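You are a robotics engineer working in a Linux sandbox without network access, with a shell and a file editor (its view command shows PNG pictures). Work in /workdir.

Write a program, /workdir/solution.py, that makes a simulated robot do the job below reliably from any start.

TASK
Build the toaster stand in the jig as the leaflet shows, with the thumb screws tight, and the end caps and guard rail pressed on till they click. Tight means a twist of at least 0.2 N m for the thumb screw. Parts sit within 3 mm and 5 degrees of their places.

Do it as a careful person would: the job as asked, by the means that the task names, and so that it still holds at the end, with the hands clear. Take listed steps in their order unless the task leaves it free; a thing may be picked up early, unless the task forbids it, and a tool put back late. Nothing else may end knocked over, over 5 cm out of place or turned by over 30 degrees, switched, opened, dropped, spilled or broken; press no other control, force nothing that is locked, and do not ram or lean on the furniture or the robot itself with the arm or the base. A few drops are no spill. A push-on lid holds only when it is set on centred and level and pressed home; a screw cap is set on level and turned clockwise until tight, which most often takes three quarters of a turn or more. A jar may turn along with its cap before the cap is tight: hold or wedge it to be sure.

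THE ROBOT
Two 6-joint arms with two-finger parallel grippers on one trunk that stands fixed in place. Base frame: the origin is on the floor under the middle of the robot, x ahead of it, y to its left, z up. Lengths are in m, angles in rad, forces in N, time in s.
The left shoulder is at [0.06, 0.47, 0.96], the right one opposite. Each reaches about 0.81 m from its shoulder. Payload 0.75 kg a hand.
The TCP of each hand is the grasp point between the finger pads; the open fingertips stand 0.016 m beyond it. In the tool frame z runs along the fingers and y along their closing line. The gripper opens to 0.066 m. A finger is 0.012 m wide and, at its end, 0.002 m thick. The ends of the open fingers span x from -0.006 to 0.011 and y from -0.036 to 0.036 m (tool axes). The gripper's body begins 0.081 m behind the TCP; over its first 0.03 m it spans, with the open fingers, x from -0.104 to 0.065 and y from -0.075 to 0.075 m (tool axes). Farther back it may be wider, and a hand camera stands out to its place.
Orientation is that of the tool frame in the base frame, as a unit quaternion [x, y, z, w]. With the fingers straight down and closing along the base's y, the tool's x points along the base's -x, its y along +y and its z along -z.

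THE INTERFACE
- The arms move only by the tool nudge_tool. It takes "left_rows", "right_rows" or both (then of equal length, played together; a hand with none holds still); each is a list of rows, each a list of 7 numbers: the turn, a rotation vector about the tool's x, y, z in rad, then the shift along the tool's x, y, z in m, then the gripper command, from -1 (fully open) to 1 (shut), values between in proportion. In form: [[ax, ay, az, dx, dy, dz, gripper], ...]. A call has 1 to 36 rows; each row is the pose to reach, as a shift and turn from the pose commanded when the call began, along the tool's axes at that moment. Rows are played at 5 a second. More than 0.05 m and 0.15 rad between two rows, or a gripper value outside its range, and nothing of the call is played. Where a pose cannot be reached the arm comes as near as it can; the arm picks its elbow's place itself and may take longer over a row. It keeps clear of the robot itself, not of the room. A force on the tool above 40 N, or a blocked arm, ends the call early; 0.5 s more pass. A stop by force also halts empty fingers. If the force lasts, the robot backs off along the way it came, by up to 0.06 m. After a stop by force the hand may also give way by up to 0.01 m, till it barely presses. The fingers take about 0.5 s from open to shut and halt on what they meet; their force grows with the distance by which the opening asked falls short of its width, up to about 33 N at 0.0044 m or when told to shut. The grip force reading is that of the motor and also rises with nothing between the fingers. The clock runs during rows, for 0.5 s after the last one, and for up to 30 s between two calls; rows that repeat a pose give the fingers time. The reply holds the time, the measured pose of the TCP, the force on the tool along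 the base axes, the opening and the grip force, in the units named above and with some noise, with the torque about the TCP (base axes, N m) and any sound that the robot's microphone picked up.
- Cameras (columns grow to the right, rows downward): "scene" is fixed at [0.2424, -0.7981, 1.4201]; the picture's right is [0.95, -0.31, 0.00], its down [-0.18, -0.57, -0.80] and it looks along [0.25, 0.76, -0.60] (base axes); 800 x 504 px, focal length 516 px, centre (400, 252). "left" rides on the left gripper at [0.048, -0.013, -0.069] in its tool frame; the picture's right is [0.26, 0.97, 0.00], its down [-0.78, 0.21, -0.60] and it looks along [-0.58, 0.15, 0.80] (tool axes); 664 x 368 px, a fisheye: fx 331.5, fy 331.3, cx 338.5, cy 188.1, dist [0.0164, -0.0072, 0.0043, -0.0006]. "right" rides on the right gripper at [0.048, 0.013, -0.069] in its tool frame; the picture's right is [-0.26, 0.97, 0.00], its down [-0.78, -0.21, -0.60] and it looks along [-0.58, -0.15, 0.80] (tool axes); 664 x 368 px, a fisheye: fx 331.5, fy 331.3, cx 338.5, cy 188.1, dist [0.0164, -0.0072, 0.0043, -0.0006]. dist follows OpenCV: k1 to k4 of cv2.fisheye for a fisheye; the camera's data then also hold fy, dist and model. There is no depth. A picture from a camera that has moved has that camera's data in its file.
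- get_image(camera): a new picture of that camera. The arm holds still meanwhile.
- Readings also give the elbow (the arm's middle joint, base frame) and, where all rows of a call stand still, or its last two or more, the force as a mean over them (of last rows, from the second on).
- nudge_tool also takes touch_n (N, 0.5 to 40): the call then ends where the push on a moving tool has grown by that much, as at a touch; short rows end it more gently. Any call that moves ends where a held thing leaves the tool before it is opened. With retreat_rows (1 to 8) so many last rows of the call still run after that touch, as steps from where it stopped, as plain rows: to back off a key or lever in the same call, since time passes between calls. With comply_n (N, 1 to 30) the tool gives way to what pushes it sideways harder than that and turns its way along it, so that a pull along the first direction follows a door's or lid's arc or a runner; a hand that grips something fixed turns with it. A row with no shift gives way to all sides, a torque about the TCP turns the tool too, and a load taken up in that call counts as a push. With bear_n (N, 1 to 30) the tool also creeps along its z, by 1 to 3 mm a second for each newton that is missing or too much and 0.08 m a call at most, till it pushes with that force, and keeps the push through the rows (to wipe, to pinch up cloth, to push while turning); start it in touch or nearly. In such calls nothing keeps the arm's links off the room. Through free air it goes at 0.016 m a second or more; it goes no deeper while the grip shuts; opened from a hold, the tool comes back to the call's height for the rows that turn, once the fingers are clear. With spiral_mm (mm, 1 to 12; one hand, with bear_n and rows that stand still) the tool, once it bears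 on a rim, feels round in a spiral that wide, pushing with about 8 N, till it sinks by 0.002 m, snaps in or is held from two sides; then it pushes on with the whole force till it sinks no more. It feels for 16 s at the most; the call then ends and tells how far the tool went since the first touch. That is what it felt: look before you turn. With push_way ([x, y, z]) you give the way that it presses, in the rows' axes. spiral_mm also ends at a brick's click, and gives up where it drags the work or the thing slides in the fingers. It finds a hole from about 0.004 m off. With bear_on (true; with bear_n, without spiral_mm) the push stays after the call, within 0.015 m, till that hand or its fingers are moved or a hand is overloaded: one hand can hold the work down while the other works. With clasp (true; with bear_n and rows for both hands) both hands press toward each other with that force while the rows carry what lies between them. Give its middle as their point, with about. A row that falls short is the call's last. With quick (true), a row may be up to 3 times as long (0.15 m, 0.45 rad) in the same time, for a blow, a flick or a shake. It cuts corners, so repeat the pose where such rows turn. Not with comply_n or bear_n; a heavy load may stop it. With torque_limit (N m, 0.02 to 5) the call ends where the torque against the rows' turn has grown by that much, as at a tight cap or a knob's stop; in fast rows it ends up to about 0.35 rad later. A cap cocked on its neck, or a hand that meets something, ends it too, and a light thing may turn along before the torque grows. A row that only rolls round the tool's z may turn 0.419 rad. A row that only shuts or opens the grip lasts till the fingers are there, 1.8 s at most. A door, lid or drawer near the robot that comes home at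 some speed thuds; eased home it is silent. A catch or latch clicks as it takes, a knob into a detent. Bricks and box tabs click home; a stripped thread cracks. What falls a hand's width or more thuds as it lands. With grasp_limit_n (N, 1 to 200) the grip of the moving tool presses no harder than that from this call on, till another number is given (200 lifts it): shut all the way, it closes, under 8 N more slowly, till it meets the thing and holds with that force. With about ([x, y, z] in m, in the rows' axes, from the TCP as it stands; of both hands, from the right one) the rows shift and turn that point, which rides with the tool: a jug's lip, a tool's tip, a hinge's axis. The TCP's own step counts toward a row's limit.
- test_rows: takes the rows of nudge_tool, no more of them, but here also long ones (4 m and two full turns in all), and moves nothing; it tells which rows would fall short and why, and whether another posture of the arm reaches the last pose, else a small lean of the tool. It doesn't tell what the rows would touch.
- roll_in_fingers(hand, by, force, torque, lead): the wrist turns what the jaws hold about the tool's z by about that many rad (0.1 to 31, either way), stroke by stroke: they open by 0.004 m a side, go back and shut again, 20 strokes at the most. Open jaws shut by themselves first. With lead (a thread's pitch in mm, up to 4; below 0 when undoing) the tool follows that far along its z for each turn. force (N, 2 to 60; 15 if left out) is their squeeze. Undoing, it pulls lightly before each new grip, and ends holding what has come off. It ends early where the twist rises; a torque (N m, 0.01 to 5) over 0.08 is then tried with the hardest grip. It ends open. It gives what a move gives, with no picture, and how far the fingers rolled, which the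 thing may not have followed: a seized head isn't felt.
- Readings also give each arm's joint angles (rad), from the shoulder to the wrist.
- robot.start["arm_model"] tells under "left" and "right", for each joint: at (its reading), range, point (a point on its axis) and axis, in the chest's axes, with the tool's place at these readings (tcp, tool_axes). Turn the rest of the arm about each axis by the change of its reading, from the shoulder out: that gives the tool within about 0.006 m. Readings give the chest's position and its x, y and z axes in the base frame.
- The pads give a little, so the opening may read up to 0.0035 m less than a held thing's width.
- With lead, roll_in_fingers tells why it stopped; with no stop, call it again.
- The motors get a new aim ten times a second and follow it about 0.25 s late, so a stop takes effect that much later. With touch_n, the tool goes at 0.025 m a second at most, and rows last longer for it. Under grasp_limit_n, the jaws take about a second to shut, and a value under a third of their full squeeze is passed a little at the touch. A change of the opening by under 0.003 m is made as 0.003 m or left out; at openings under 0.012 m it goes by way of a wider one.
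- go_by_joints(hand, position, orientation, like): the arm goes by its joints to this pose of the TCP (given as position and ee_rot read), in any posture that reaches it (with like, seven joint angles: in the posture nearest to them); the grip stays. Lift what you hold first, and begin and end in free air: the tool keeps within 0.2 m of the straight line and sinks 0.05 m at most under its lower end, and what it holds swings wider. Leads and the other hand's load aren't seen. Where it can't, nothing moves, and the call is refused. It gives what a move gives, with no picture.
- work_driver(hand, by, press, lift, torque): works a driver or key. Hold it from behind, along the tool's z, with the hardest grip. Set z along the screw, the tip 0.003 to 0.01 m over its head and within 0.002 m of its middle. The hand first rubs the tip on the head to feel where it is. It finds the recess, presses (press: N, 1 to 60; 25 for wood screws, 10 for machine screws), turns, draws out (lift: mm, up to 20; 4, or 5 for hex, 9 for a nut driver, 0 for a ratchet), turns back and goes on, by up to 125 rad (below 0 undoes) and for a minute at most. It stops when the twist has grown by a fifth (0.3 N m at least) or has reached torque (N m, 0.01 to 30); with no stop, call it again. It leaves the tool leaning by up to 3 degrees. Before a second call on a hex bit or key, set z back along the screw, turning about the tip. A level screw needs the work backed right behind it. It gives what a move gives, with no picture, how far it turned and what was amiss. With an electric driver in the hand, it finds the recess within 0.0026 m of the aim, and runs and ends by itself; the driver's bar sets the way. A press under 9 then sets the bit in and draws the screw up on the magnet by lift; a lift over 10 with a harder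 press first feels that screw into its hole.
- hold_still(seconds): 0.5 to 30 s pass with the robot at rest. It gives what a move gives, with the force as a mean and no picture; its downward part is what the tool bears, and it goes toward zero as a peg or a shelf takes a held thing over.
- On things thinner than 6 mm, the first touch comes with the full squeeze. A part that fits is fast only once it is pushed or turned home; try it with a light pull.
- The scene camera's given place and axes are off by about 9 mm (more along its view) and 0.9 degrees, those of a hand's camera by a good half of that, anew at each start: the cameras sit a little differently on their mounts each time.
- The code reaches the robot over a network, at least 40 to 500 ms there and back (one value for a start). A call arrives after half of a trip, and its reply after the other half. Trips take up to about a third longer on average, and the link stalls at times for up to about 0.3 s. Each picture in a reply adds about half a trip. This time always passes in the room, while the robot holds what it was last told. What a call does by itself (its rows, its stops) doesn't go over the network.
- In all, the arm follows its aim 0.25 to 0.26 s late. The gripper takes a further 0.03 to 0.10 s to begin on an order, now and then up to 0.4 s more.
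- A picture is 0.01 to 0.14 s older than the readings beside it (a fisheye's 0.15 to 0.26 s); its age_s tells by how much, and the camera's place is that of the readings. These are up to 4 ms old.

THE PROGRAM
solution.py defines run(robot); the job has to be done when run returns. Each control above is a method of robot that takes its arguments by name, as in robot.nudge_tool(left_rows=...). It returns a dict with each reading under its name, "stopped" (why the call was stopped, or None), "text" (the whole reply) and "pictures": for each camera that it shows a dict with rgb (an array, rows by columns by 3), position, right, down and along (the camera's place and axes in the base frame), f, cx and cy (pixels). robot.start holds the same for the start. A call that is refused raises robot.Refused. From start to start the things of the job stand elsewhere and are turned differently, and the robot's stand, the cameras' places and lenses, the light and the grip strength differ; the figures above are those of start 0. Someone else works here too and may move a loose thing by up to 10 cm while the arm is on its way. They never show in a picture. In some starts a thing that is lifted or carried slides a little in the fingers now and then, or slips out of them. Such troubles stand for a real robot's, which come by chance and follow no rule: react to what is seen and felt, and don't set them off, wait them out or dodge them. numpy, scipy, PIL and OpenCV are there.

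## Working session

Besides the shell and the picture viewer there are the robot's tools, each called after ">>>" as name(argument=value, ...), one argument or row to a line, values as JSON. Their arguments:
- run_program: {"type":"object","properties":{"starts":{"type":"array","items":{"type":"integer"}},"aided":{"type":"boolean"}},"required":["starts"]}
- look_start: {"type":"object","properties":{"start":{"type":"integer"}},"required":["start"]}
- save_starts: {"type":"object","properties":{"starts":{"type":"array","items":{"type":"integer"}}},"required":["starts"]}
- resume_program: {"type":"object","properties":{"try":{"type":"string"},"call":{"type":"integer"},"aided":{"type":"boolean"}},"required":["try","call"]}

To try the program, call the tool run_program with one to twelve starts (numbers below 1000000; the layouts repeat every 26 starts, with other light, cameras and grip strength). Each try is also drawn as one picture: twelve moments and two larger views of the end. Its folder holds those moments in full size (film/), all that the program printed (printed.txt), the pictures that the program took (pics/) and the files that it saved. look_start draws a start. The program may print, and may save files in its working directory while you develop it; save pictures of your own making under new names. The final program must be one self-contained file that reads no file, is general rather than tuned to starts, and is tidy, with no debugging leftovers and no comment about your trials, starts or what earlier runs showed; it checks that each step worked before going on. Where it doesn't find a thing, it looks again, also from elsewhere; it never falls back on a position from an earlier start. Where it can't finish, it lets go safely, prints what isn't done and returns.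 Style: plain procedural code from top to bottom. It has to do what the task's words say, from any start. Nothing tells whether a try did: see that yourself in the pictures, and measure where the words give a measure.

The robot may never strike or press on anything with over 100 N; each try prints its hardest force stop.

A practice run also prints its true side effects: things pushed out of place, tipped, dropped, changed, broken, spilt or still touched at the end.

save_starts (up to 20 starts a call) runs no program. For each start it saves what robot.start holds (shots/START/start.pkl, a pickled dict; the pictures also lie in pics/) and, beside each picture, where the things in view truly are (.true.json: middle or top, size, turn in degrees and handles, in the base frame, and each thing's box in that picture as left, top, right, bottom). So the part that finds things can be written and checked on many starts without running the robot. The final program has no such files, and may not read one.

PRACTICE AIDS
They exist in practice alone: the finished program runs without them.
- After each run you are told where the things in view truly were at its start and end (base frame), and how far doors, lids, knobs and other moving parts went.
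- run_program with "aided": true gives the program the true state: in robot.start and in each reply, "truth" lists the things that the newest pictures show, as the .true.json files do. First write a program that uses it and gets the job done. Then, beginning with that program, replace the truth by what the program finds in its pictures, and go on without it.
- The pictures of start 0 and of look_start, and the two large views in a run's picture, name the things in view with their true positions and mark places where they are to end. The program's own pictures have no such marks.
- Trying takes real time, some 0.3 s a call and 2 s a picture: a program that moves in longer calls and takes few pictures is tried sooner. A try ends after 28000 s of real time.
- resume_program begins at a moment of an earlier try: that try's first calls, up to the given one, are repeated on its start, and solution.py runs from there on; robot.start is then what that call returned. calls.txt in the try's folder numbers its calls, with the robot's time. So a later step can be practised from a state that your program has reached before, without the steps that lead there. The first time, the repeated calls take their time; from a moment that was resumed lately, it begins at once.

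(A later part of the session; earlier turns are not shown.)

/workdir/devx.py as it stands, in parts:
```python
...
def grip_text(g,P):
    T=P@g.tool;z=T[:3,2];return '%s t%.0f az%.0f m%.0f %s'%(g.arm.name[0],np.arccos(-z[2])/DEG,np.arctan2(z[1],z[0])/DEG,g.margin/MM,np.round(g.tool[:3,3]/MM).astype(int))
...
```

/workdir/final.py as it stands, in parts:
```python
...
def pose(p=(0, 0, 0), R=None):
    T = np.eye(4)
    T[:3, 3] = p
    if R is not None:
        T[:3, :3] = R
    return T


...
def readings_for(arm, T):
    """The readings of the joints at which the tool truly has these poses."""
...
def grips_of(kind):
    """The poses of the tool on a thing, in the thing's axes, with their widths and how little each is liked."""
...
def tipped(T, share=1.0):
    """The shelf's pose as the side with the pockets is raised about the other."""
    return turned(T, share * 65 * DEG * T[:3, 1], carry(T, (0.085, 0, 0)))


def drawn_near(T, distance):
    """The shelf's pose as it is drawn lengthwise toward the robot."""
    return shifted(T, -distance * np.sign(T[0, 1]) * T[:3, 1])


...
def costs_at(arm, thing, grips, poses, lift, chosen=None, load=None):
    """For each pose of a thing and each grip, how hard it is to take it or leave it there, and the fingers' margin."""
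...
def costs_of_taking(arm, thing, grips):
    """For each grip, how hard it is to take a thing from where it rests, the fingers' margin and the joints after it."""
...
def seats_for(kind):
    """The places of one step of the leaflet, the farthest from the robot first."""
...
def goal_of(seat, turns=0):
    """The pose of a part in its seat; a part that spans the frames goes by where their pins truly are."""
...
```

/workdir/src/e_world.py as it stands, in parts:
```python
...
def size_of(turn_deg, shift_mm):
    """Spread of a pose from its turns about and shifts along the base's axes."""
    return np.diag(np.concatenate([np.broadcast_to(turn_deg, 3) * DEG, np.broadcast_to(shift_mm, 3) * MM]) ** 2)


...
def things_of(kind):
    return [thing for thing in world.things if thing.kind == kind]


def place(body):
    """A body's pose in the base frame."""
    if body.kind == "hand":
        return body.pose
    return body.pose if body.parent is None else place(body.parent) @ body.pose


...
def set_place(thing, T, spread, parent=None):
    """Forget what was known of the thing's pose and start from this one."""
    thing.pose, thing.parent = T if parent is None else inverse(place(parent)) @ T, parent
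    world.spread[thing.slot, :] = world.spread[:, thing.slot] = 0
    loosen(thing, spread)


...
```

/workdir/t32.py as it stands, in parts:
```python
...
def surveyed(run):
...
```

```bash
cd /workdir; cat src/z_job.py src/d_arms.py; cat devx.py
```

```text
# ---------------------------------------------------------------- the job

LARGE = ((("shelf", "frame"), 0.22), (("frame tray", "shelf tray", "small tray"), 0.07), (("brace", "rail"), 0.08))


def first_look():
    """Find the jig in the pictures of the start, or else in new ones; gives it and the pictures."""
    views = [picture_of(camera, world.robot.start) for camera in ("scene", *HANDS)]
    for view in views[1:]:
        measure_fingers(view)
    world.walls = [(shape([box(700, 0, 450, 900, 0, 1000 * TABLE + 230, "plain")]), np.eye(4))]
    for attempt in range(4):
        if jig_from(views) is not None:
            jig = add_thing("jig", jig_from(views), size_of((0.02, 0.02, 4), (20, 20, 0.1)))
            for view in views:
                take_sockets(view, jig)
            return jig, views
        for arm in world.arms.values():
            views += views_of(arm, (0.55, -0.15 * attempt * arm.sign, TABLE), 1, 0.35, 0.5, fit=False)
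            park(arm)
        views.append(picture_of("scene"))
    raise Trouble("the jig is not to be seen")


def find_large(jig, views, fresh):
    """Get to know the arms' errors from the jig in fresh pictures, and find the large things in all of them."""
    shown = [take_sockets(view, jig) for view in fresh]
    for view in [fresh[k] for k in np.argsort(shown)[::-1] if shown[k]] + fresh:
        measure_things(view, world.things)
    x, y, _ = jig.pose[:3, 3]
    for kinds, top in LARGE * 2:
        search_in(kinds, views, (0.22, y - 0.62, TABLE + 0.002), (x + 0.17, y + 0.62, TABLE + top), 0.005)


def find_small(jig, views):
    middle = jig.pose[:3, 3]
    search_in(["small tray"], views, middle + (-0.35, -0.25, 0.002), middle + (-0.06, 0.25, 0.07), 0.005)
    for kinds in (("cap", "screw"), ("hook",)):
        search_in(kinds, views, middle + (-0.33, -0.25, 0.002), middle + (-0.06, 0.25, 0.09), 0.0025)


def survey():
    """Look the table over, first from high above, and find the parts and their trays."""
    jig, _ = first_look()
    J, wide, close = jig.pose.copy(), [], []
    leaflet = (shape([box(300, 0, 140, 260, 0, 330, "plain")]), J)
    world.walls = [leaflet, (shape([box(0, 0, 400, 900, 0, 230, "plain")]), J)]
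    park(world.arms["left"])
    for _ in range(3):
        fresh = []
        for arm in reversed(world.arms.values()):
            for spot, count in (((-0.03, 0, 0.02), 2), ((-0.09, -0.36 * arm.sign, 0.06), 3)):
                fresh += views_of(arm, carry(J, spot), count, 0.3, 0.42, wide, 50 * DEG, fit=False)
            park(arm)
        fresh.append(picture_of("scene"))
        wide += fresh
        find_large(jig, wide, fresh)
        if not missing(kind for kinds, _ in LARGE for kind in kinds):
            break
    world.walls = [leaflet, (shape([box(-200, 0, 100, 220, 0, 65, "plain")]), J)]
    for _ in range(2):
        for arm in reversed(world.arms.values()):
            close += views_of(arm, carry(J, (-0.2, -0.09 * arm.sign, 0.02)), 3, 0.19, 0.26, close, 55 * DEG)
            park(arm)
        find_small(jig, close + wide[:10])
        if not missing(SMALL):
            break
    world.walls = [leaflet]


def seek_round(kind, spot, count):
    """Look round a spot, on the shelf if that is there and on the table, for the missing things of a kind."""
    known, small, views, walls = len(things_of(kind)), kind in SMALL, [], world.walls
    reach, top, pitch = (0.15, 0.09, 0.0025) if small else (0.32, 0.24, 0.005)
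    levels = [place(shelf)[2, 3] + 0.004 for shelf in things_of("shelf")
              if shelf.done and gap_to(np.array([[*spot[:2], place(shelf)[2, 3], 0]]), shelf.form, place(shelf))[0] < 0.01]
    for level in (*levels, TABLE):
        target = np.array([*spot[:2], level + 0.02])
        if not small:
            world.walls = walls + [(shape([box(0, 0, 220, 220, -20, 1000 * np.ptp(FORMS[kind].corners[:, 2]), "plain")]), pose(target))]
        for arm in sorted(world.arms.values(), key=lambda arm: norm(arm.shoulder - target)):
            if len(views) < count and not arm.held:
                if not other_arm(arm).held:
                    park(other_arm(arm))
                views += views_of(arm, target, count - len(views), *((0.15, 0.25) if small else (0.3, 0.45)), views, 30 * DEG)
        world.walls = walls
        for view in views: snap(view)  #D
        if views:
            search_in([kind], views, target - (reach, reach, 0.018), target + (reach, reach, top), pitch)
        if len(things_of(kind)) > known:
            return True
        count += 3
    return False


def seek(kind):
    """Look for a missing thing, first where such things were lost or seemed to be, then all over the table."""
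    J = place(things_of("jig")[0])
    hints = [middle_of(FORMS[kind], lost.pose) for lost in world.lost[::-1] if lost.kind == kind][:3]
    first = hints[0] if hints else carry(J, (-0.22, 0, 0))
    steps = itertools.product((-0.22, 0, 0.2), np.arange(-3, 4) * 0.16) if kind in SMALL else [(-0.05, y) for y in (-0.35, 0, 0.35)]
    spots = sorted((carry(J, (x, y, 0)) for x, y in steps), key=lambda spot: norm((spot - first)[:2]))
    return any(seek_round(kind, spot, 4 if k < 3 else 3) for k, spot in enumerate(hints + spots))


def mount(plan):
    """Set the held part into a seat and leave it there; it stays for good unless it is only lodged."""
    arm, seat, turns, clicks = plan.last.arm, plan.to.seat, plan.to.turns, world.clicks
    thing, for_good = arm.held, plan.way != "lodge"
    set_in(arm, seat, turns)
    if for_good and seat.kind == "screw":
        start_thread(arm, seat)
    clicked = seat.kind in ("cap", "rail") and (world.clicks > clicks or press(arm, carry(arm.pose, PADS), (13, 20, 26, 32)))
    glide(arm, arm.pose, free=False)
    let_go(arm, arm.width + 2 * plan.last.margin, seat.base)
    seat.fast = clicked
    if clicked:
        set_place(thing, goal_of(seat, turns), slack_of(thing, goal_of(seat, turns), 0.7), seat.base)
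    elif not seen_in(arm, thing, seat, turns):
        raise Trouble("it is not in its seat")
    thing.lodged = True
    if for_good:
        note_seated(thing, seat, turns)


def note_seated(thing, seat, turns):
    seat.thing, seat.turns, seat.fast, thing.done = thing, turns, seat.fast or seat.kind not in RESTING, True
    attach(thing, seat.base)


def next_move(seats, shunned):
    """The part that is easiest to get into one of these seats, and the plan for it; a tight plan only if need be."""
    things = [arm.held for arm in world.arms.values() if arm.held] or [each for each in things_of(seats[0].kind) if not each.done]
    for world.boldness in (0, 0, 1, 2, 2):
        plans = [(plan_for(each, seats, shunned), each) for each in things]
        if any(plan for plan, _ in plans):
            return min([(plan, each) for plan, each in plans if plan], key=lambda pair: pair[0].cost)
    return None, None


def fit_one(seats):
    """Get one more part into one of these seats; False if that fails again and again."""
    kind, shunned, troubles, lost = seats[0].kind, [], 0, len(world.lost)
    for _ in range(40):
        mark_point(kind)  #D
        plan, holders = None, [arm for arm in world.arms.values() if arm.held]
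        try:
            if len(world.lost) > lost and not holders:
                seek_round(kind, middle_of(FORMS[kind], world.lost[-1].pose), 4)
                lost = len(world.lost)
            for thing, goal in itertools.product(things_of(kind), ways_into(seats)):
                if not thing.done and not in_hand(thing) and misfit(goal.seat, place(thing)) < 1:
                    note_seated(thing, goal.seat, min(ways_into([goal.seat]), key=lambda way: norm(way.pose - place(thing))).turns)
                    return True
            plan, thing = next_move(seats, shunned)
            trace("PLAN", *((thing.name, plan_text(thing, plan), world.boldness) if plan else ["none"]))  #D
            if not plan and holders:
                set_aside(holders[0])
                raise Trouble("it cannot be set in as it is held")
            if not plan:
                if not missing([kind]) or not seek(kind):
                    return False
                lost = len(world.lost)
            elif not holders:
                pick_up(thing, plan.first)
            elif plan.way == "hand over":
                pass_over(thing, plan)
            elif plan.way == "put down":
                put_down(plan.first.arm, plan.to.pose, plan.last.margin)
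            else:
                mount(plan)
                if thing.done:
                    return True
        except Trouble as trouble:
            print(f"{seats[0].name if len(seats) == 1 else kind}: {trouble}")
            trace("TROUBLE", trouble)  #D
            troubles += 1
            if plan and not holders:
                shunned.append(plan.first)
            if troubles > 7:
                break
    return False


def fasten(seat):
    for _ in range(3):
        try:
            if not seat.fast:
                mark_point("fasten")  #D
                (tighten if seat.kind == "screw" else press_on_top)(seat)
        except Trouble as trouble:
            print(f"{seat.name}: {trouble}")
            trace("TROUBLE", trouble)  #D
    return seat.fast


def build():
    """Take the steps of the leaflet in their order, as far as they succeed."""
    for kind in DEPTHS:
        if not any(seat.kind == kind for seat in world.seats):
            world.seats += seats_for(kind)
        seats = [seat for seat in world.seats if seat.kind == kind]
        for _ in seats:
            free = [seat for seat in seats if not seat.thing]
            if free and not fit_one(free if kind == "hook" else free[:1]):
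                return False
            if not all(fasten(seat) for seat in seats if seat.thing):
                return False
    return True


def inspect():
    """Look the finished stand over; a seat whose part is not in it counts as free again."""
    shelf, views = mounted("shelf")[0], []
    for arm in world.arms.values():
        views += views_of(arm, carry(place(shelf), (POCKET_X * MM, -0.05 * arm.sign, 0)), 1, 0.2, 0.3, lowest=20 * DEG)
        park(arm)
    for seat in world.seats:
        thing = seat.thing
        if any(belies(view, thing) for view in views) and not any(shows(view, thing) for view in views):
            arm = min(world.arms.values(), key=lambda arm: norm(arm.shoulder - place(thing)[:3, 3]))
            if seat.kind == "hook" and not seen_in(arm, thing, seat, seat.turns):
                seat.thing, seat.fast, thing.done = None, False, False
    return all(seat.thing for seat in world.seats)


def stand_clear():
    for arm in world.arms.values():
        try:
            if arm.held:
                set_aside(arm)
            park(arm)
        except Trouble as trouble:
            print(f"{arm.name} hand: {trouble}")


def report():
    undone = [seat.name + (" (not fast)" if seat.thing else "") for seat in world.seats if not (seat.thing and seat.fast)]
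    undone += [f"{kind} step" for kind in DEPTHS if not any(seat.kind == kind for seat in world.seats)]
    print("Not done: " + ", ".join(undone) if undone else "The toaster stand is built.")


def run(robot):
    set_up(robot)
    try:
        survey()
        for _ in range(3):
            if not build() or inspect():
                break
    except Trouble as trouble:
        print(trouble)
    stand_clear()
    report()


# ---------------------------------------------------------------- the arms

LOW = np.array([-3.0, -1.7, 0.42, -2.6, 0.15, -3.0])
HIGH = np.array([3.0, 1.24, 3.05, 2.6, 2.16, 3.0])
UPPER_ARM = np.array([0.0596, 0, 0.3])
FOREARM, HAND_LENGTH = 0.3, 0.2


def spin(angle, axis):
    """Turns by one or many angles about y (axis 1) or z (axis 2)."""
    R = np.zeros(np.shape(angle) + (3, 3))
    i, j = (axis + 1) % 3, (axis + 2) % 3
    R[..., axis, axis] = 1
    R[..., i, i] = R[..., j, j] = np.cos(angle)
    R[..., j, i] = np.sin(angle)
    R[..., i, j] = -np.sin(angle)
    return R


def chain(arm, q, shoulder):
    """The links of an arm for one or many sets of joint angles."""
    q = np.asarray(q)
    upper = spin(arm.sign * q[..., 0], 2) @ spin(q[..., 1], 1)
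    fore = upper @ spin(q[..., 2], 1)
    bent = fore @ spin(arm.sign * q[..., 3], 2) @ spin(q[..., 4], 1)
    elbow = shoulder + upper @ UPPER_ARM
    wrist = elbow + FOREARM * fore[..., 2]
    tool = np.zeros(q.shape[:-1] + (4, 4))
    tool[..., :3, :3] = bent @ spin(arm.sign * q[..., 5], 2)
    tool[..., :3, 3] = wrist + HAND_LENGTH * bent[..., 2]
    tool[..., 3, 3] = 1
    axes = [arm.sign * Z + 0 * elbow, upper[..., 1], upper[..., 1], arm.sign * fore[..., 2], bent[..., 1],
            arm.sign * bent[..., 2]]
    points = [shoulder + 0 * elbow] * 2 + [elbow] + [wrist] * 3
    return Record(upper=upper, fore=fore, shoulder=shoulder, elbow=elbow, wrist=wrist, tool=tool,
                  axes=np.stack(axes, -2), points=np.stack(points, -2))


def joint_rates(links):
    """How the tool turns and shifts with each joint."""
    return np.vstack([links.axes.T, np.cross(links.axes, links.tool[:3, 3] - links.points).T])


def joints_for(arm, T, shoulder):
    """Joint angles for one or many poses of the tool; a pose out of reach gets a negative elbow angle."""
    w = T[..., :3, 3] - HAND_LENGTH * T[..., :3, 2] - shoulder
    upper = norm(UPPER_ARM)
    cosine = ((w ** 2).sum(-1) - upper ** 2 - FOREARM ** 2) / (2 * upper * FOREARM)
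    bend = np.arccos(np.clip(cosine, -1, 1))
    crook = np.arctan2(UPPER_ARM[0], UPPER_ARM[2])
    waist = np.arctan2(w[..., 1], w[..., 0])
    lean = np.arctan2(np.hypot(w[..., 0], w[..., 1]), w[..., 2]) - crook
    lean -= np.arctan2(FOREARM * np.sin(bend), upper + FOREARM * np.cos(bend))
    M = np.swapaxes(spin(waist, 2) @ spin(lean + bend + crook, 1), -1, -2) @ T[..., :3, :3]
    return np.stack([arm.sign * waist, lean, np.where(cosine > 1, 1 - cosine, bend + crook),
                     arm.sign * np.arctan2(M[..., 1, 2], M[..., 0, 2]), np.arccos(np.clip(M[..., 2, 2], -1, 1)),
                     arm.sign * np.arctan2(M[..., 2, 1], -M[..., 2, 0])], -1)


def weight_torques(links, load):
    """The torques that the links' weights and a load at the fingers put on the joints."""
    along = links.tool[..., :3, 2]
    masses = [(1, 0.79, links.shoulder + 0.68 * (links.elbow - links.shoulder)),
              (2, 0.73, links.elbow + 0.63 * (links.wrist - links.elbow)),
              (4, 0.76, links.wrist + 0.09 * along), (4, load, links.tool[..., :3, 3])]
    total = 0
    for last, mass, centre in masses:
        lever = np.cross(centre[..., None, :] - links.points, -Z)
        total = total + 9.81 * mass * (lever * links.axes).sum(-1) * (np.arange(6) <= last)
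    return total


# The errors of an arm: offsets of its joints, their give under weight, the shift of its shoulder,
# and a small turn and shift of the tool that fades and comes anew as the arm moves.
OFFSETS, GIVE, SHIFT, DRIFT = slice(0, 6), slice(6, 12), slice(12, 15), slice(15, 21)
DRIFT_SIZE = np.array([0.15 * DEG] * 3 + [0.7 * MM] * 3)
ERROR_SIZE = np.concatenate([np.array([1.2, 1, 1.2, 2.5, 2.5, 3]) * DEG, np.array([0, 0.1, 0.2, 0.3, 0.3, 0]) * DEG,
                             [7 * MM] * 3, DRIFT_SIZE])


def load_of(arm):
    return arm.held.mass * arm.borne if arm.held else 0.0


def joint_errors(arm, q):
    return arm.errors[OFFSETS] + arm.errors[GIVE] * weight_torques(chain(arm, q, arm.shoulder), load_of(arm))


def true_shoulder(arm):
    return arm.shoulder + arm.errors[SHIFT]


def true_links(arm, q=None):
    """The links where they truly are at these readings of the joints, by default the present ones."""
    q = arm.q if q is None else q
    links = chain(arm, q + joint_errors(arm, q), true_shoulder(arm))
    links.tool[..., :3, :3] = turn(arm.errors[DRIFT][:3]) @ links.tool[..., :3, :3]
    links.tool[..., :3, 3] += arm.errors[DRIFT][3:]
    return links


def readings_for(arm, T):
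    """The readings of the joints at which the tool truly has these poses."""
    T = np.array(T)
    T[..., :3, :3] = turn(-arm.errors[DRIFT][:3]) @ T[..., :3, :3]
    T[..., :3, 3] -= arm.errors[DRIFT][3:]
    q = joints_for(arm, T, true_shoulder(arm))
    return q - joint_errors(arm, q)


def leeway(q):
    """How far joint angles are from the nearest limit; negative beyond it."""
    return np.minimum(q - LOW, HIGH - q).min(-1)


def read_joints(arm, reading):
    """The joint angles, made sharper by the finer readings of the tool's pose."""
    q = np.delete(reading[arm.name + "_joint angles"], 2).astype(float)
    links = chain(arm, q, arm.shoulder)
    tool = pose(reading[arm.name + "_position"], Rotation.from_quat(reading[arm.name + "_ee_rot"]).as_matrix())
    weight = np.array([1.0] * 3 + [7.0] * 3)
    rates = joint_rates(links) * weight[:, None]
    return q + np.linalg.solve(rates.T @ rates + np.eye(6), rates.T @ (weight * step_between(links.tool, tool)))
# dev helpers, exec'd after final.py
import pickle,time,sys,json
np.set_printoptions(precision=3,suppress=True,linewidth=200)
class Rec:
    def __init__(s,robot,out='calls.pkl'):
        s.r=robot;s.start=robot.start;s.Refused=robot.Refused;s.f=open(out,'wb');s.n=0;s.truth=robot.start.get('truth');s.put(('start',{},dict(robot.start)))
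    def put(s,x): pickle.dump(x,s.f);s.f.flush()
    def __getattr__(s,k):
        def f(**kw):
            s.n+=1;Rec.beat=time.time()
            r=getattr(s.r,k)(**kw);s.put((k,kw,dict(r)));s.last=r;Rec.beat=time.time()
            if r.get('stopped') or 'heard' in r.get('text',''): trace('!!',k,r.get('stopped'),[l for l in r['text'].split('\n') if 'heard' in l])
            if r.get('truth'): s.truth=r['truth']
            return r
        return f
def load_calls(run):
    f=open(run if run.endswith('pkl') else f'/workdir/runs/{run}/calls.pkl','rb');out=[]
    while True:
        try: out.append(pickle.load(f))
        except EOFError: return out
def notes(r): return [l for l in r['text'].split('\n') if not any(k in l for k in('_position','_ee_rot','force:','_torque','_opening','angles','_elbow','chest','time:','allow'))]
def rz(a): return turn(Z*a*DEG)
def tool(az=0,tilt=0,roll=0): return rz(az)@turn(-Y*tilt*DEG)@np.diag([-1.,1,-1])@rz(-roll)
def truth_things(truth):
    ts=truth['things'] if isinstance(truth,dict) else truth
    return ts
def shots_truth(s):
    out={}
    for c in ('scene','left','right'):
        for t in json.load(open(f'/workdir/shots/{s%26}/pics/000_{c}.true.json'))['things']: out[(t['name'],tuple(t['centre']))]=t
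    return sorted(out.values(),key=lambda t:(t['name'],t['centre'][1]))
def init_truth(ts,small=True):
    sp=size_of((.05,.05,.5),(.5,.5,.2));tr=size_of((.05,.05,1),(3,3,.1))
    by=lambda n:[t for t in ts if t['name']==n]
    t=by('assembly jig')[0];jig=add_thing('jig',pose((*t['centre'][:2],.74),rz(t['yaw']%180-90)),size_of((.01,.01,.3),(.3,.3,.05)))
    fs=sorted(by('side frame'),key=lambda t:-t['centre'][1])
    add_thing('frame tray',pose((*fs[0]['centre'][:2],.74),rz(fs[0]['yaw']-90)),tr)
    for t in fs: add_thing('frame',pose((*t['centre'][:2],.7484),rz(t['yaw']-90))@pose((0,-.009,0)),size_of(.5,(.5,.5,.2)))
    for t in by('cross brace'): add_thing('brace',pose(t['centre'],rz(t['yaw'])),size_of((.3,.3+t['tilt'],.5),.5))
    t=by('steel shelf')[0];add_thing('shelf tray',pose((*t['centre'][:2],.74),rz(t['yaw'])),tr)
    add_thing('shelf',pose((*t['centre'][:2],.7605),rz(t['yaw']+90))@pose((.0065,0,0)),sp)
    for t in by('guard rail'): add_thing('rail',pose((*t['centre'][:2],.7485),rz(t['yaw'])),size_of(1,.5))
    c=by('end cap')+by('thumb screw')
    tray=add_thing('small tray',jig.pose@pose((-.242,0,0)),size_of((.05,.05,3),(10,15,.1)))
    if small:
        for t in by('utensil hook'):
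            if t['tilt']<5: add_thing('hook',pose(t['centre'],rz(t['yaw']+90))@pose((.014,0,.015)),size_of(2,1))
        for t in by('thumb screw'):
            if t['tilt']<5: add_thing('screw',pose(t['centre'])@pose((0,0,-.0075)),size_of(1,1))
        for t in by('end cap'):
            if t['tilt']<5: add_thing('cap',pose(t['centre'],rz(t['yaw']+90))@pose((0,0,-.0095)),size_of(1,1))
    world.walls=[(shape([box(300,0,140,260,0,330,'plain')]),jig.pose.copy())]
def overlay(view,things=None,sc=1.4,hands=False,text=''):
    im=np.ascontiguousarray((255*(view.rgb[:,:,::-1]/255.)**.7).astype(np.uint8));im=cv2.resize(im,None,fx=sc,fy=sc,interpolation=cv2.INTER_CUBIC)
    hul=thing_hulls()
    L=[outline(view,t.form,place(t),hul,view.hulls,5) for t in (things or world.things)]
    if view.camera in world.arms: L+=[outline(view,FINGER_LINES[s],finger_place(world.arms[view.camera],s),spacing=6) for s in SIDES]
    for l in L:
        for u,r in zip(l.pixels,l.rim): cv2.circle(im,(int((u[0]+.5)*sc*4-2),int((u[1]+.5)*sc*4-2)),3,(0,255,0) if r else (0,0,255),-1,cv2.LINE_AA,2)
    if hands:
        for a in world.arms.values():
            if a.name!=view.camera:
                for b in arm_balls(a,true_links(a),a.opening):
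                    u=pixels_of(view,b[:3]);d=b[:3]-view.pose[:3,3]
                    if d@view.pose[:3,2]>.02: cv2.circle(im,(int(u[0]*sc),int(u[1]*sc)),int(b[3]/norm(d)*view.focal[0]*sc),(255,128,0),1,cv2.LINE_AA)
    cv2.putText(im,text,(5,20),0,.6,(255,0,255),2)
    return im
def sheet(ims,out='/workdir/v/c.png',cols=2):
    ims=[cv2.resize(i,(int(ims[0].shape[0]*i.shape[1]/i.shape[0]),ims[0].shape[0])) if i.shape!=ims[0].shape else i for i in ims];w=max(i.shape[1] for i in ims)
    ims=[np.pad(i,((0,0),(0,w-i.shape[1]),(0,0))) for i in ims]
    while len(ims)%cols: ims.append(ims[0]*0)
    cv2.imwrite(out,np.vstack([np.hstack(ims[i:i+cols]) for i in range(0,len(ims),cols)]))
def errs(a):
    e=a.errors;return f'off {e[:6]/DEG} give {e[6:12]/DEG} shift {e[12:15]/MM} drift {e[15:18]/DEG} {e[18:]/MM}'
def which_start():
    import os,re
    return int(re.search(r'start(\d+)',os.getcwd()).group(1))

def watchdog(seconds,idle=240):
    import threading,faulthandler
    t0=time.time()
    def w():
        while True:
            time.sleep(2)
            if time.time()-t0>seconds or time.time()-Rec.beat>idle:
                print('WATCHDOG',time.time()-t0,flush=True);faulthandler.dump_traceback(file=sys.__stderr__);os._exit(3)
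    Rec.beat=time.time();threading.Thread(target=w,daemon=True).start()

# ---- logging, snapshots, checkpoints
import os
def _f(x):
    if isinstance(x,(float,np.floating)): return '%.2f'%x if abs(x)<10 else '%.1f'%x
    if isinstance(x,np.ndarray): return '['+' '.join('%.1f'%v for v in x.ravel())+']'
    if isinstance(x,(tuple,list)): return '('+' '.join(map(_f,x))+')'
    return str(x)
T0=time.time();LOG=None
def trace(*a):
    global LOG
    if LOG is None: LOG=open('log.txt','w')
    r=world.robot;LOG.write('%d %.0f/%.0f %s\n'%(getattr(r,'n',0),time.time()-T0,time.process_time(),' '.join(map(_f,a))));LOG.flush()
def snap(view):
    n=getattr(world.robot,'n',0);os.makedirs('snap',exist_ok=True)
    cv2.imwrite('snap/%d.jpg'%n,overlay(view,text=str(n)),[cv2.IMWRITE_JPEG_QUALITY,88]);return ''
def in_hand_text(arm):
    t=arm.held;G=inverse(t.pose)
    if not hasattr(t,'G0') or t.G0[0] is not arm: t.G0=(arm,t.pose.copy())
    s=step_at(t.G0[1][:3,3],np.array([.003,0,.006]))@step_between(t.G0[1],t.pose);return _f(np.r_[s[:3]/DEG,s[3:]/MM])+' op %.1f'%(arm.opening/MM)
def grip_text(g,P):
    T=P@g.tool;z=T[:3,2];return '%s t%.0f az%.0f m%.0f %s'%(g.arm.name[0],np.arccos(-z[2])/DEG,np.arctan2(z[1],z[0])/DEG,g.margin/MM,np.round(g.tool[:3,3]/MM).astype(int))
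def plan_text(th,p):
    return '%s %.2f %s -> %s %s'%(p.way,p.cost,grip_text(p.first,place(th)),grip_text(p.last,p.to.pose),getattr(getattr(p.to,'seat',None),'name',''))
def _forms(): return {**{('F',k):v for k,v in FORMS.items()},('R',):world.robot}
def mark_point(label=''):
    r=world.robot
    if not isinstance(r,Rec): return
    ids={id(v):k for k,v in _forms().items()}
    class P(pickle.Pickler):
        def persistent_id(s,o): return ids.get(id(o))
    os.makedirs('ck',exist_ok=True);rd=world.reading;world.reading={k:v for k,v in rd.items() if k!='pictures'}
    with open('ck/%d.pkl'%r.n,'wb') as f: P(f).dump(vars(world))
    trace('CK',label)
def resume(robot,run,call):
    fs=_forms();fs[('R',)]=robot
    class U(pickle.Unpickler):
        def persistent_load(s,k): return fs[tuple(k)]
    vars(world).update(U(open(f'/workdir/runs/{run}/ck/{call}.pkl','rb')).load())
    if robot is not None: robot.n=call
def DEBUG(kind,e,good): trace('find',kind,'*' if good else '-',middle_of(FORMS[kind],e.pose)*1000,'tilt',np.arccos(e.pose[2,2])/DEG,'fit',e.fit,'hue',e.hue,'n',e.count)

def rd(arm,label=''):
    r=world.reading;n=arm.name
    trace(label,'p',arm.pose[:3,3]*1000,'F',np.array(r.get(n+'_mean force',r[n+'_force'])),'T*10',np.array(r[n+'_wrist_torque'])*10,'op',arm.opening*1000,'ff',r[n+'_finger_force'],'lag',(arm.aim-arm.q)*1000)
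def dev_build(kinds):
    for kind in kinds:
        if not any(seat.kind == kind for seat in world.seats): world.seats += seats_for(kind)
        skip=[];seats=[s for s in world.seats if s.kind==kind]
        for _ in range(COUNTS[kind]+1):
            for s in seats:
                if s.thing and s.name not in skip:
                    trace('DONE',s.name,fasten(s));skip.append(s.name)
            free=[s for s in seats if not s.thing and s.name not in skip]
            if not free: break
            if not fit_one(free if kind=='hook' else free[:1]):
                trace('FAILED',free[0].name);print('FAILED',free[0].name);skip.append(free[0].name)
                for arm in world.arms.values():
                    if arm.held:
                        try: set_aside(arm)
                        except Trouble as t:
                            trace('set aside',t)
                            if arm.held: return
                if kind in('frame','shelf'): return
                if kind=='hook': break
    return True
```

```bash
cd /workdir; cat src/f_plan.py; sed -n 1,132p src/b_forms.py
```

```text
# ---------------------------------------------------------------- keeping clear

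FAR, HEAVY = 0.04, 0.15
HOLDING_TORQUES = np.array([0.5, 0.2, 0.4])


def finger_balls():
    """Balls (x, y, z, radius) that fill the finger on the side of +y, with its tip at y = 0."""
    balls, z = [], 15.0
    while z > -78:
        back, front, inner, outer = (np.interp(-z, (-16, 37, 50, 81), values) for values in (
            (-1.5, -18.6, -23, -25), (9.4, 19.8, 29.5, 24), (0, 5.3, 6, 6), (2.1, 24, 28, 34)))
        r = (outer - inner) / 2
        balls += [(x, inner + r, z, r) for x in np.linspace(back + r, front - r, 4 if z > 5 else 3)]
        z -= max(3, 1.3 * r)
    return np.array(balls) * MM


def body_balls(sign):
    balls = [(x, y, -96, 16) for x in (-15, 15) for y in np.linspace(-60, 60, 7)]
    balls += [(x, y, z, 17) for x in (-89, -68) for y in (-8, 8) for z in (-101, -120)]
    balls += [(-45, 0, -120, 24), (0, 0, -135, 38), (0, 0, -170, 38), (0, 0, -205, 42)]
    balls += [(54, 14 * sign, -77, 17), (40, 14 * sign, -95, 14)]
    return np.array(balls, float) * MM


FINGER_BALLS = finger_balls()


def hand_balls(arm, opening):
    finger = FINGER_BALLS + (0, opening / 2, 0, 0)
    return np.vstack([finger, finger * (1, -1, 1, 1), body_balls(arm.sign)])


def placed_balls(T, balls):
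    centres = balls[:, :3] @ np.swapaxes(T[..., :3, :3], -1, -2) + T[..., None, :3, 3]
    return np.concatenate([centres, np.broadcast_to(balls[:, 3:], centres.shape[:-1] + (1,))], -1)


def link_balls(links):
    share = np.linspace(0, 0.85, 6)[:, None]
    fore = links.elbow[..., None, :] + share * (links.wrist - links.elbow)[..., None, :]
    return np.concatenate([fore, np.full(fore.shape[:-1] + (1,), 0.042)], -1)


def gaps_to(balls, placed):
    """Distance of each ball from the nearest of some placed shapes, up to FAR."""
    centres, radii = np.ascontiguousarray(balls[:, :3].T, np.float32), balls[:, 3].astype(np.float32)
    gaps = np.full(len(balls), FAR, np.float32)
    if not len(balls):
        return gaps
    low, high = centres.min(1) - radii.max() - FAR, centres.max(1) + radii.max() + FAR
    for form, T in placed:
        middle, half = carry(T, (form.low + form.high) / 2), (form.high - form.low) / 2
        if (np.abs(middle - (low + high) / 2) > (high - low) / 2 + np.abs(T[:3, :3]) @ half).any():
            continue
        local = T[:3, :3].T.astype(np.float32) @ (centres - T[:3, 3:].astype(np.float32))
        x, y, z = (np.abs(local[k] - float(form.low[k] + half[k])) - float(half[k]) for k in range(3))
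        near = np.nonzero(np.maximum(np.maximum(x, y), z) < radii + gaps)[0]
        if len(near):
            rounding = form.boxes[:, 6:]
            x, y, z = (np.abs(local[k, near] - form.boxes[:, k, None]) - form.boxes[:, 3 + k, None] for k in range(3))
            flat = box_gap(x + rounding, y + rounding) - rounding
            gaps[near] = np.minimum(gaps[near], box_gap(flat, z).min(0) - radii[near])
    return gaps


def box_gap(a, b):
    """Distance from a corner, given the distances beyond its two sides."""
    return np.sqrt(np.maximum(a, 0) ** 2 + np.maximum(b, 0) ** 2) + np.minimum(np.maximum(a, b), 0)


def gap_to(balls, form, T):
    return gaps_to(balls, [(form, T)])


def room_gap(balls, placed):
    """For each set of balls, its least distance from the table and some placed shapes."""
    flat = balls.reshape(-1, 4)
    return np.minimum(flat[:, 2] - flat[:, 3] - TABLE, gaps_to(flat, placed)).reshape(balls.shape[:-1]).min(-1)


def ball_gap(balls, others):
    """For each set of balls, its least distance from some other balls."""
    flat = balls.reshape(-1, 4)
    gaps = np.full(len(flat), FAR)
    low, high = (others[:, :3] - others[:, 3:]).min(0) - FAR, (others[:, :3] + others[:, 3:]).max(0) + FAR
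    near = ((flat[:, :3] + flat[:, 3:] > low) & (flat[:, :3] - flat[:, 3:] < high)).all(1)
    if near.any():
        gaps[near] = (cdist(flat[near, :3], others[:, :3]) - others[:, 3]).min(1) - flat[near, 3]
    return np.minimum(gaps.reshape(balls.shape[:-1]).min(-1), FAR)


def obstacles(skip=(), walls=True):
    placed = [(thing.form, place(thing)) for thing in world.things if not any(thing is other for other in skip)]
    return placed + world.walls + [(FORMS["stand"], np.eye(4))] if walls else placed


def arm_balls(arm, links, opening):
    return np.concatenate([placed_balls(links.tool, hand_balls(arm, opening)), link_balls(links)], -2)


def gap_between(arm, q):
    """For one or many sets of joint angles, how near the arm comes to the other one."""
    other = other_arm(arm)
    return ball_gap(arm_balls(arm, true_links(arm, q), 0.05), arm_balls(other, true_links(other), 0.05))


def arm_gap(arm, q, opening=None):
    """For one or many sets of joint angles, how near the arm and its load come to anything."""
    links, other = true_links(arm, q), other_arm(arm)
    balls = arm_balls(arm, links, arm.opening if opening is None else opening)
    if arm.held:
        balls = np.concatenate([balls, placed_balls(links.tool @ arm.held.pose, arm.held.form.balls)], -2)
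    gap = room_gap(balls, obstacles([arm.held]))
    others = arm_balls(other, true_links(other), other.opening) + (0, 0, 0, 0.008)
    gap = np.minimum(gap, ball_gap(balls, np.vstack([others[:2 * len(FINGER_BALLS):5], others[2 * len(FINGER_BALLS):]])))
    return np.minimum(gap, links.tool[..., 0, 3] - 0.18)


def weight_cost(thing, poses, grips):
    """How near the thing's weight comes to twisting it out of each grip."""
    lever = (inverse(grips) @ np.append(thing.form.centre, 1))[..., :3]
    torques = 9.81 * thing.mass * np.cross(lever, (poses @ grips)[..., 2, :3])
    return ((torques / HOLDING_TORQUES) ** 2).sum(-1)


def least_bend(mass):
    """With the elbow straighter than this, friction and a load together read as a force that stops the arm."""
    return 4.4 * mass - 0.6


def joint_span(a, b):
    return np.linalg.norm((a - b) * (0.6, 0.5, 0.35, 0.15, 0.2, 0.13), axis=-1)


def joint_line(a, b, pitch):
    return a + np.linspace(0, 1, int(joint_span(a, b) / pitch) + 2)[1:, None] * (b - a)


def waypoints(arm, goal, count):
    """Joint angles strewn round both ends of a way and between them, the later ones farther; a heavy load leans little."""
    share = np.clip(RANDOM.uniform(-0.7, 1.7, (count, 1)), 0, 1)
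    load = pose(carry(arm.held.pose, arm.held.form.centre)) if arm.held else np.eye(4)
    poses = true_links(arm, arm.q + share * (goal - arm.q)).tool @ load
    size = np.linspace(0.5, 1, count)[:, None] * np.maximum(RANDOM.uniform(-0.3, 1, (count, 5)), 0)
    poses[:, :3, 3] += 0.15 * size[:, :1] * RANDOM.normal(size=(count, 3)) * (1, 1, 0.5) + size[:, 1:3] @ [-0.3 * X, 0.4 * Z]
    turns = RANDOM.normal(size=(count, 3)) * (size[:, 3:] @ [(0.6, 0.6, 0), 1.3 * Z])
    if load_of(arm) > HEAVY:
        ends = true_links(arm, np.array([arm.q, goal])).tool[:, 2, :3]
        turns[:, :2] = 0.3 * turns[:, :2] + np.cross(np.einsum("nij,nj->ni", poses[:, :3, :3], unit((1 - share) * ends[0] + share * ends[1])), Z)[:, :2]
    for part in ((1, 1, 0), Z):
        poses[:, :3, :3] = Rotation.from_rotvec(turns * part).as_matrix() @ poses[:, :3, :3]
    return np.clip(readings_for(arm, poses @ inverse(load)), LOW + 0.1, HIGH - 0.1)


def shortened(corners, is_clear):
    """A way with its corners cut where there is room."""
    for attempt in range(30):
        if attempt % 10 == 0:
            for k in reversed(range(1, len(corners) - 1)):
                if is_clear(corners[k - 1], corners[k + 1]):
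                    del corners[k]
        elif attempt < 20 and len(corners) > 2:
            i, k = np.sort(RANDOM.choice(len(corners) - 1, 2, replace=False))
            a, b = (corners[n] + RANDOM.random() * (corners[n + 1] - corners[n]) for n in (i, k))
            if is_clear(a, b):
                corners[i + 1:k + 1] = [a, b]
    return corners


def burdens(arm, q):
    """How much a load twists in the grip and how much it strains the arm."""
    twist = weight_cost(arm.held, chain(arm, q, arm.shoulder).tool @ arm.held.pose, inverse(arm.held.pose))
    return np.column_stack([twist / 0.3, (least_bend(arm.held.mass) - q[:, 2]) / 0.05])


def route(arm, goal, wanted, patience):
    """Joint angles that lead to the goal clear of everything and easy on a heavy load, or None."""
    start = arm.q
    ends = arm_gap(arm, np.array([start, goal]))
    bearable = 1 + np.maximum(burdens(arm, np.array([start, goal])).max(0), 0) if load_of(arm) > HEAVY else None

    def is_free(q):
        needed = np.minimum(ends[0] + 4 * wanted * joint_span(q, start), ends[1] + 4 * wanted * joint_span(q, goal)) - 3 * MM
        free = arm_gap(arm, q) >= np.minimum(needed, wanted)
        return free if bearable is None else free & (burdens(arm, q) < bearable).all(1)

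    def is_clear(a, b):
        line = joint_line(a, b, 0.012)
        return (len(line) < 8 or is_free(line[2::5]).all()) and is_free(line).all()

    def grow(tree, target):
        """Stretch a tree of ways toward a target as far as there is room; True if it gets there."""
        way = tree[np.argmin(joint_span(np.array([way[-1] for way in tree]), target))]
        line = joint_line(way[-1], target, 0.012)
        for part in np.array_split(line, len(line) // 8 + 1):
            free = np.cumprod(is_free(part)).sum()
            if free:
                tree.append(way + [part[free - 1]])
            if free < len(part):
                return False
        return True

    if is_clear(start, goal):
        return [goal]
    trees = [[[start]], [[goal]]]
    for targets in np.array_split(waypoints(arm, goal, patience), patience // 40):
        for target in targets[is_free(targets)]:
            for first, second in (trees, trees[::-1]):
                size = len(first)
                grow(first, target)
                if len(first) > size and grow(second, first[-1][-1]):
                    return shortened(trees[0][-1] + trees[1][-1][-2::-1], is_clear)[1:]
    return None


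# ---------------------------------------------------------------- the things (sizes in mm, z up)

TABLE = 0.74
SIDES = (-1, 1)
SMALL = ("cap", "screw", "hook")
POST_X, FRAME_Y = 102.5, 140
SOCKETS = np.array([(x * POST_X, y * FRAME_Y, 30) for x in SIDES for y in SIDES]) * MM
BRACE_X = (60, 0, -60)
SCREW_X = 45
BUSH_X, BUSH_Y = 77, 100
POCKET_X, POCKET_PITCH = -98.3, 50


def wire(path, radius, tone="steel"):
    return [rod(a, b, radius, tone) for a, b in zip(path, path[1:])]


def jig_pieces():
    pieces = [box(0, 0, 125, 170, 0, 12, "steel")]
    for x in SIDES:
        for y in SIDES:
            pieces += [box(x * POST_X, y * FRAME_Y, 14, 14, 12, 48, "orange"),
                       mark(oblong(x * POST_X, y * FRAME_Y, 10.2, 10.2, 48))]
    return pieces


def frame_pieces():
    """The posts stand on z = 0 and the tabs point along y."""
    pieces = [box(x * POST_X, 0, 7.5, 7.5, 0, 205, "dark") for x in SIDES]
    pieces += [box(0, 0, 96, 7.47, low, low + 15, "dark") for low in (46, 155)]
    for x in BRACE_X:
        pieces += [box(x, 16.7, 8, 9.3, 46, 49, "dark"), rod((x, 20, 49), (x, 20, 62), 3, "steel"),
                   rod((x, 20, 62), (x, 20, 67), 3, "steel", 1)]
    pieces += [rod((0, 0, 170), (0, 0, 177), 4, "steel"), rod((0, 0, 177), (0, 0, 182), 4, "steel", 1.3)]
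    return pieces + [mark(circle((x * SCREW_X, 0, 170), 3.3)) for x in SIDES]


def brace_pieces():
    return [box(0, 0, 129, 7.5, -7.5, 7.5, "dark")] + [mark(circle((x * 120, 0, 7.5), 3.5)) for x in SIDES]


def shelf_pieces():
    """The pockets are on the side of -x."""
    pieces = [box(0, 0, 91.9, 167.9, 0.1, 4, "dark")]
    for side in SIDES:
        pieces += [box(side * 91, 0, 1, 168, 0, 18, "dark"), box(0, side * 167, 91.97, 1, 0, 18, "dark"),
                   rod((BUSH_X, side * BUSH_Y, 4), (BUSH_X, side * BUSH_Y, 17), 5.7, "steel")]
        pieces += [mark(circle((x * SCREW_X, side * FRAME_Y, 4), 3.8 if x else 4.4)) for x in (-1, 0, 1)]
    for k in range(-2, 3):
        pieces += [box(POCKET_X, k * POCKET_PITCH, 6.3, 8.5, 4, 18, "steel"),
                   mark(oblong(POCKET_X, k * POCKET_PITCH, 4.4, 6.6, 18))]
    return pieces


def screw_pieces():
    """The collar's underside is at z = 0."""
    return [rod((0, 0, 15), (0, 0, 27), 12.6, "brass"), rod((0, 0, 0), (0, 0, 15), 7, "steel"),
            rod((0, 0, -12), (0, 0, 0), 3, "steel")]


def rail_pieces():
    bend = [(88 + 12 * np.cos(a), 0, 49 + 12 * np.sin(a)) for a in np.linspace(0, np.pi / 2, 4)]
    half = [(100, 0, 0)] + bend
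    return wire(half + [(-x, y, z) for x, y, z in half[::-1]], 3)


def hook_pieces():
    """The tab hangs from the origin; the wire is on the side of -x."""
    bend = [(-21 + 10 * np.cos(a), 0, -32 - 10 * np.sin(a)) for a in np.linspace(0, np.pi, 7)]
    return [box(-5, 0, 9.6, 6.9, 0, 13, "white"), box(0, 0, 2.7, 5.1, -16.5, 0, "white"),
            *wire([(-11, 0, 0), *bend, (-31, 0, -24)], 1.5)]


def frame_tray_pieces():
    pieces = [box(0, 30.5, 150, 134.5, 0, 8.3, "wood")]
    for x in SIDES:
        pieces += [box(x * POST_X, y, 14, 14, 8.3, 28, "wood") for y in (-9, -74)]
        pieces.append(box(x * 80, 98, 4, 55, 8.3, 16.5, "wood"))
    return pieces


def shelf_tray_pieces():
    bushes = [rod((x * BUSH_Y, 143, 8.3), (x * BUSH_Y, 143, 29), 8, "wood") for x in SIDES]
    return [box(0, 28, 175, 135, 0, 8.3, "wood")] + bushes + [box(x * 90, 6.5, 5, 85, 8.3, 20.3, "wood") for x in SIDES]


def small_tray_pieces():
    pieces = [box(32, 0, 55, 175, 0, 8.3, "wood"), box(81.5, 0, 4, 125, 8.3, 58.5, "wood")]
    pieces += [box(71.2, k * POCKET_PITCH, 6.3, 8.5, 44.5, 58.5, "wood") for k in range(-2, 3)]
    return pieces + [rod((0, 153 - 46.3 * k, 8.3), (0, 153 - 46.3 * k, 22.7), 10, "wood") for k in range(4)]


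def finger_pieces(side):
    """One finger in the tool's axes, with its tip at y = 0."""
    sections = [(16, -0.3, 9.4, 0, 2.1), (-37, -18.6, 19.8, 5.3, 24), (-41, -20, 26, 5.7, 26),
                (-50, -23, 29.5, 6, 28), (-81, -25, 24, 6, 34)]
    rings = [oblong((a + b) / 2, side * (c + d) / 2, (b - a) / 2, (d - c) / 2, z) for z, a, b, c, d in sections]
    return [loft(a, b, "plain") for a, b in zip(rings, rings[1:])]


def finger_lines(side):
    """The edges of a finger that its own camera sees."""
    lines = [((9.7, 3, 13.4), (18.2, 20.6, -28)), ((8, 0.1, 16), (1.2, 0, 16)), ((-0.9, 0.2, 14.2), (-19.3, 5.1, -39)),
             ((4.1, 2.2, -5.6), (10.6, 5.4, -38.2)), ((1.8, 2.2, -5.9), (-8.9, 5.1, -36.3))]
    return [mark(np.multiply(line, (1, side, 1)), unit(X - Z), closed=False) for line in lines]


def hand_pieces():
    return [box(0, 0, 30, 75, -108, -81, "plain"), box(0, 0, 28, 32, -215, -108, "plain"),
            box(-80, 0, 24, 22, -132, -86, "plain"), box(-45, 0, 20, 22, -135, -105, "plain")]


FORMS = {
    "jig": shape(jig_pieces(), 1.5),
    "frame": shape(frame_pieces(), 1.5),
    "brace": shape(brace_pieces(), 1.5),
    "shelf": shape(shelf_pieces(), 1.5),
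    "screw": shape(screw_pieces(), 0.8),
    "cap": shape([box(0, 0, 10.9, 10.9, 0, 18, "teal"), mark(oblong(0, 0, 8, 8, 0), -Z)], 0.8),
    "rail": shape(rail_pieces(), 1.5),
    "hook": shape(hook_pieces(), 0.8),
    "frame tray": shape(frame_tray_pieces(), 2),
    "shelf tray": shape(shelf_tray_pieces(), 2),
    "small tray": shape(small_tray_pieces(), 2),
    "stand": shape([box(0, 0, 180, 600, 0, 840, "plain")] + [box(60, y * 470, 75, 75, 840, 1000, "plain") for y in SIDES]),
    "hand": shape(hand_pieces()),
    "link": shape([box(0, 0, 32, 32, -10, 300, "plain")]),
}
FINGER_HULLS = {side: shape(finger_pieces(side)) for side in SIDES}
FINGER_LINES = {side: shape(finger_lines(side), 0.5) for side in SIDES}
```

```bash
cd /workdir; cat > t33.py <<'E'
exec(open('/workdir/t32.py').read().rsplit("if __na"+"me__",1)[0])
def upto(kind):
    for k in DEPTHS:
        seats=seats_for(k);world.seats+=seats
        if k==kind: return seats
        for e,th in zip(seats,things_of(k)): e.thing=th;th.done=True;set_place(th,goal_of(e),size_of(1,1))
if __name__=='__main__':
  for run in sys.argv[1:]:
    surveyed(run);seats=upto('shelf');th=things_of('shelf')[0];g=grips_of('shelf');world.boldness=0
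    print(run,things_of('jig')[0].pose[:2,3],len(g.costs),place(th)[:3,3],place(th)[:3,0])
    for arm in world.arms.values():
        (c,),_=costs_at(arm,th,g,[place(th)],0.04,load=.25)
        s=costs_of_taking(arm,th,g);e,_=costs_at(arm,th,g,[goal_of(seats[0])],0.024);e=e[0];e[g.widths<.016]=np.inf
        print(arm.name,'at',np.isfinite(c).sum(),c.min(),'take',np.isfinite(s.costs).sum(),s.costs.min(),'end',np.isfinite(e).sum(),e.min())
        for k in np.nonzero(np.isfinite(c))[0][:6]:
            T=place(th);print(' ',grip_text(Record(arm=arm,tool=g.tools[k],margin=0),T),'%.2f'%c[k],[ (readings_for(arm,tipped(drawn_near(T,0),sh)@g.tools[k])).round(2) for sh in (0,.5,1)])
E
python t33.py 033_start79 033_start83 2>&1 | tail -40
```

```text
033_start79 [ 0.6 -0. ] 42 [0.5 0.3 0.8] [-0.  1. -0.]
left at 3 1.2586600806294774 take 0 inf end 1 1.6710057402462726
  l t30 az0 m0 [-97   7  20] 2.23 [array([ 0.8,  0.6,  1.8, -0.8,  0.4, -1.7]), array([0.5, 0.2, 2.1, 1.5, 0.2, 2.4]), array([0. , 0.2, 2.3, 1.9, 0.9, 2. ])]
  l t45 az0 m0 [-97   4  23] 1.26 [array([ 0.8,  0.6,  1.9, -1.5,  0.5,  2.2]), array([ 0.6,  0.2,  2.2, -2.9,  0.3, -2.6]), array([ 0.1,  0.1,  2.4,  2.4,  0.8, -1.5])]
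  l t30 az0 m0 [-97   7  21] 2.22 [array([ 0.8,  0.6,  1.8, -0.8,  0.4, -1.7]), array([0.5, 0.2, 2.1, 1.5, 0.2, 2.4]), array([0. , 0.2, 2.3, 1.9, 0.9, 2. ])]
right at 0 inf take 0 inf end 3 0.8951325606772851
033_start83 [ 0.6 -0. ] 42 [0.5 0.3 0.8] [-0.  1.  0.]
left at 3 1.218629311347193 take 0 inf end 1 1.958091742514197
  l t30 az0 m0 [-97   7  20] 2.29 [array([ 0.8,  0.6,  1.8, -0.8,  0.5, -1.7]), array([0.5, 0.3, 2.1, 1.3, 0.2, 2.5]), array([0. , 0.2, 2.3, 1.8, 0.9, 2. ])]
  l t45 az0 m0 [-97   4  23] 1.22 [array([ 0.8,  0.6,  1.9, -1.5,  0.6,  2.2]), array([ 0.6,  0.3,  2.2, -2.9,  0.3, -2.6]), array([ 0.1,  0.2,  2.4,  2.3,  0.8, -1.5])]
  l t30 az0 m0 [-97   7  21] 2.29 [array([ 0.8,  0.6,  1.8, -0.8,  0.5, -1.7]), array([0.5, 0.3, 2.1, 1.3, 0.2, 2.5]), array([0. , 0.2, 2.3, 1.8, 0.9, 2. ])]
right at 0 inf take 0 inf end 7 0.8505539933223204
```

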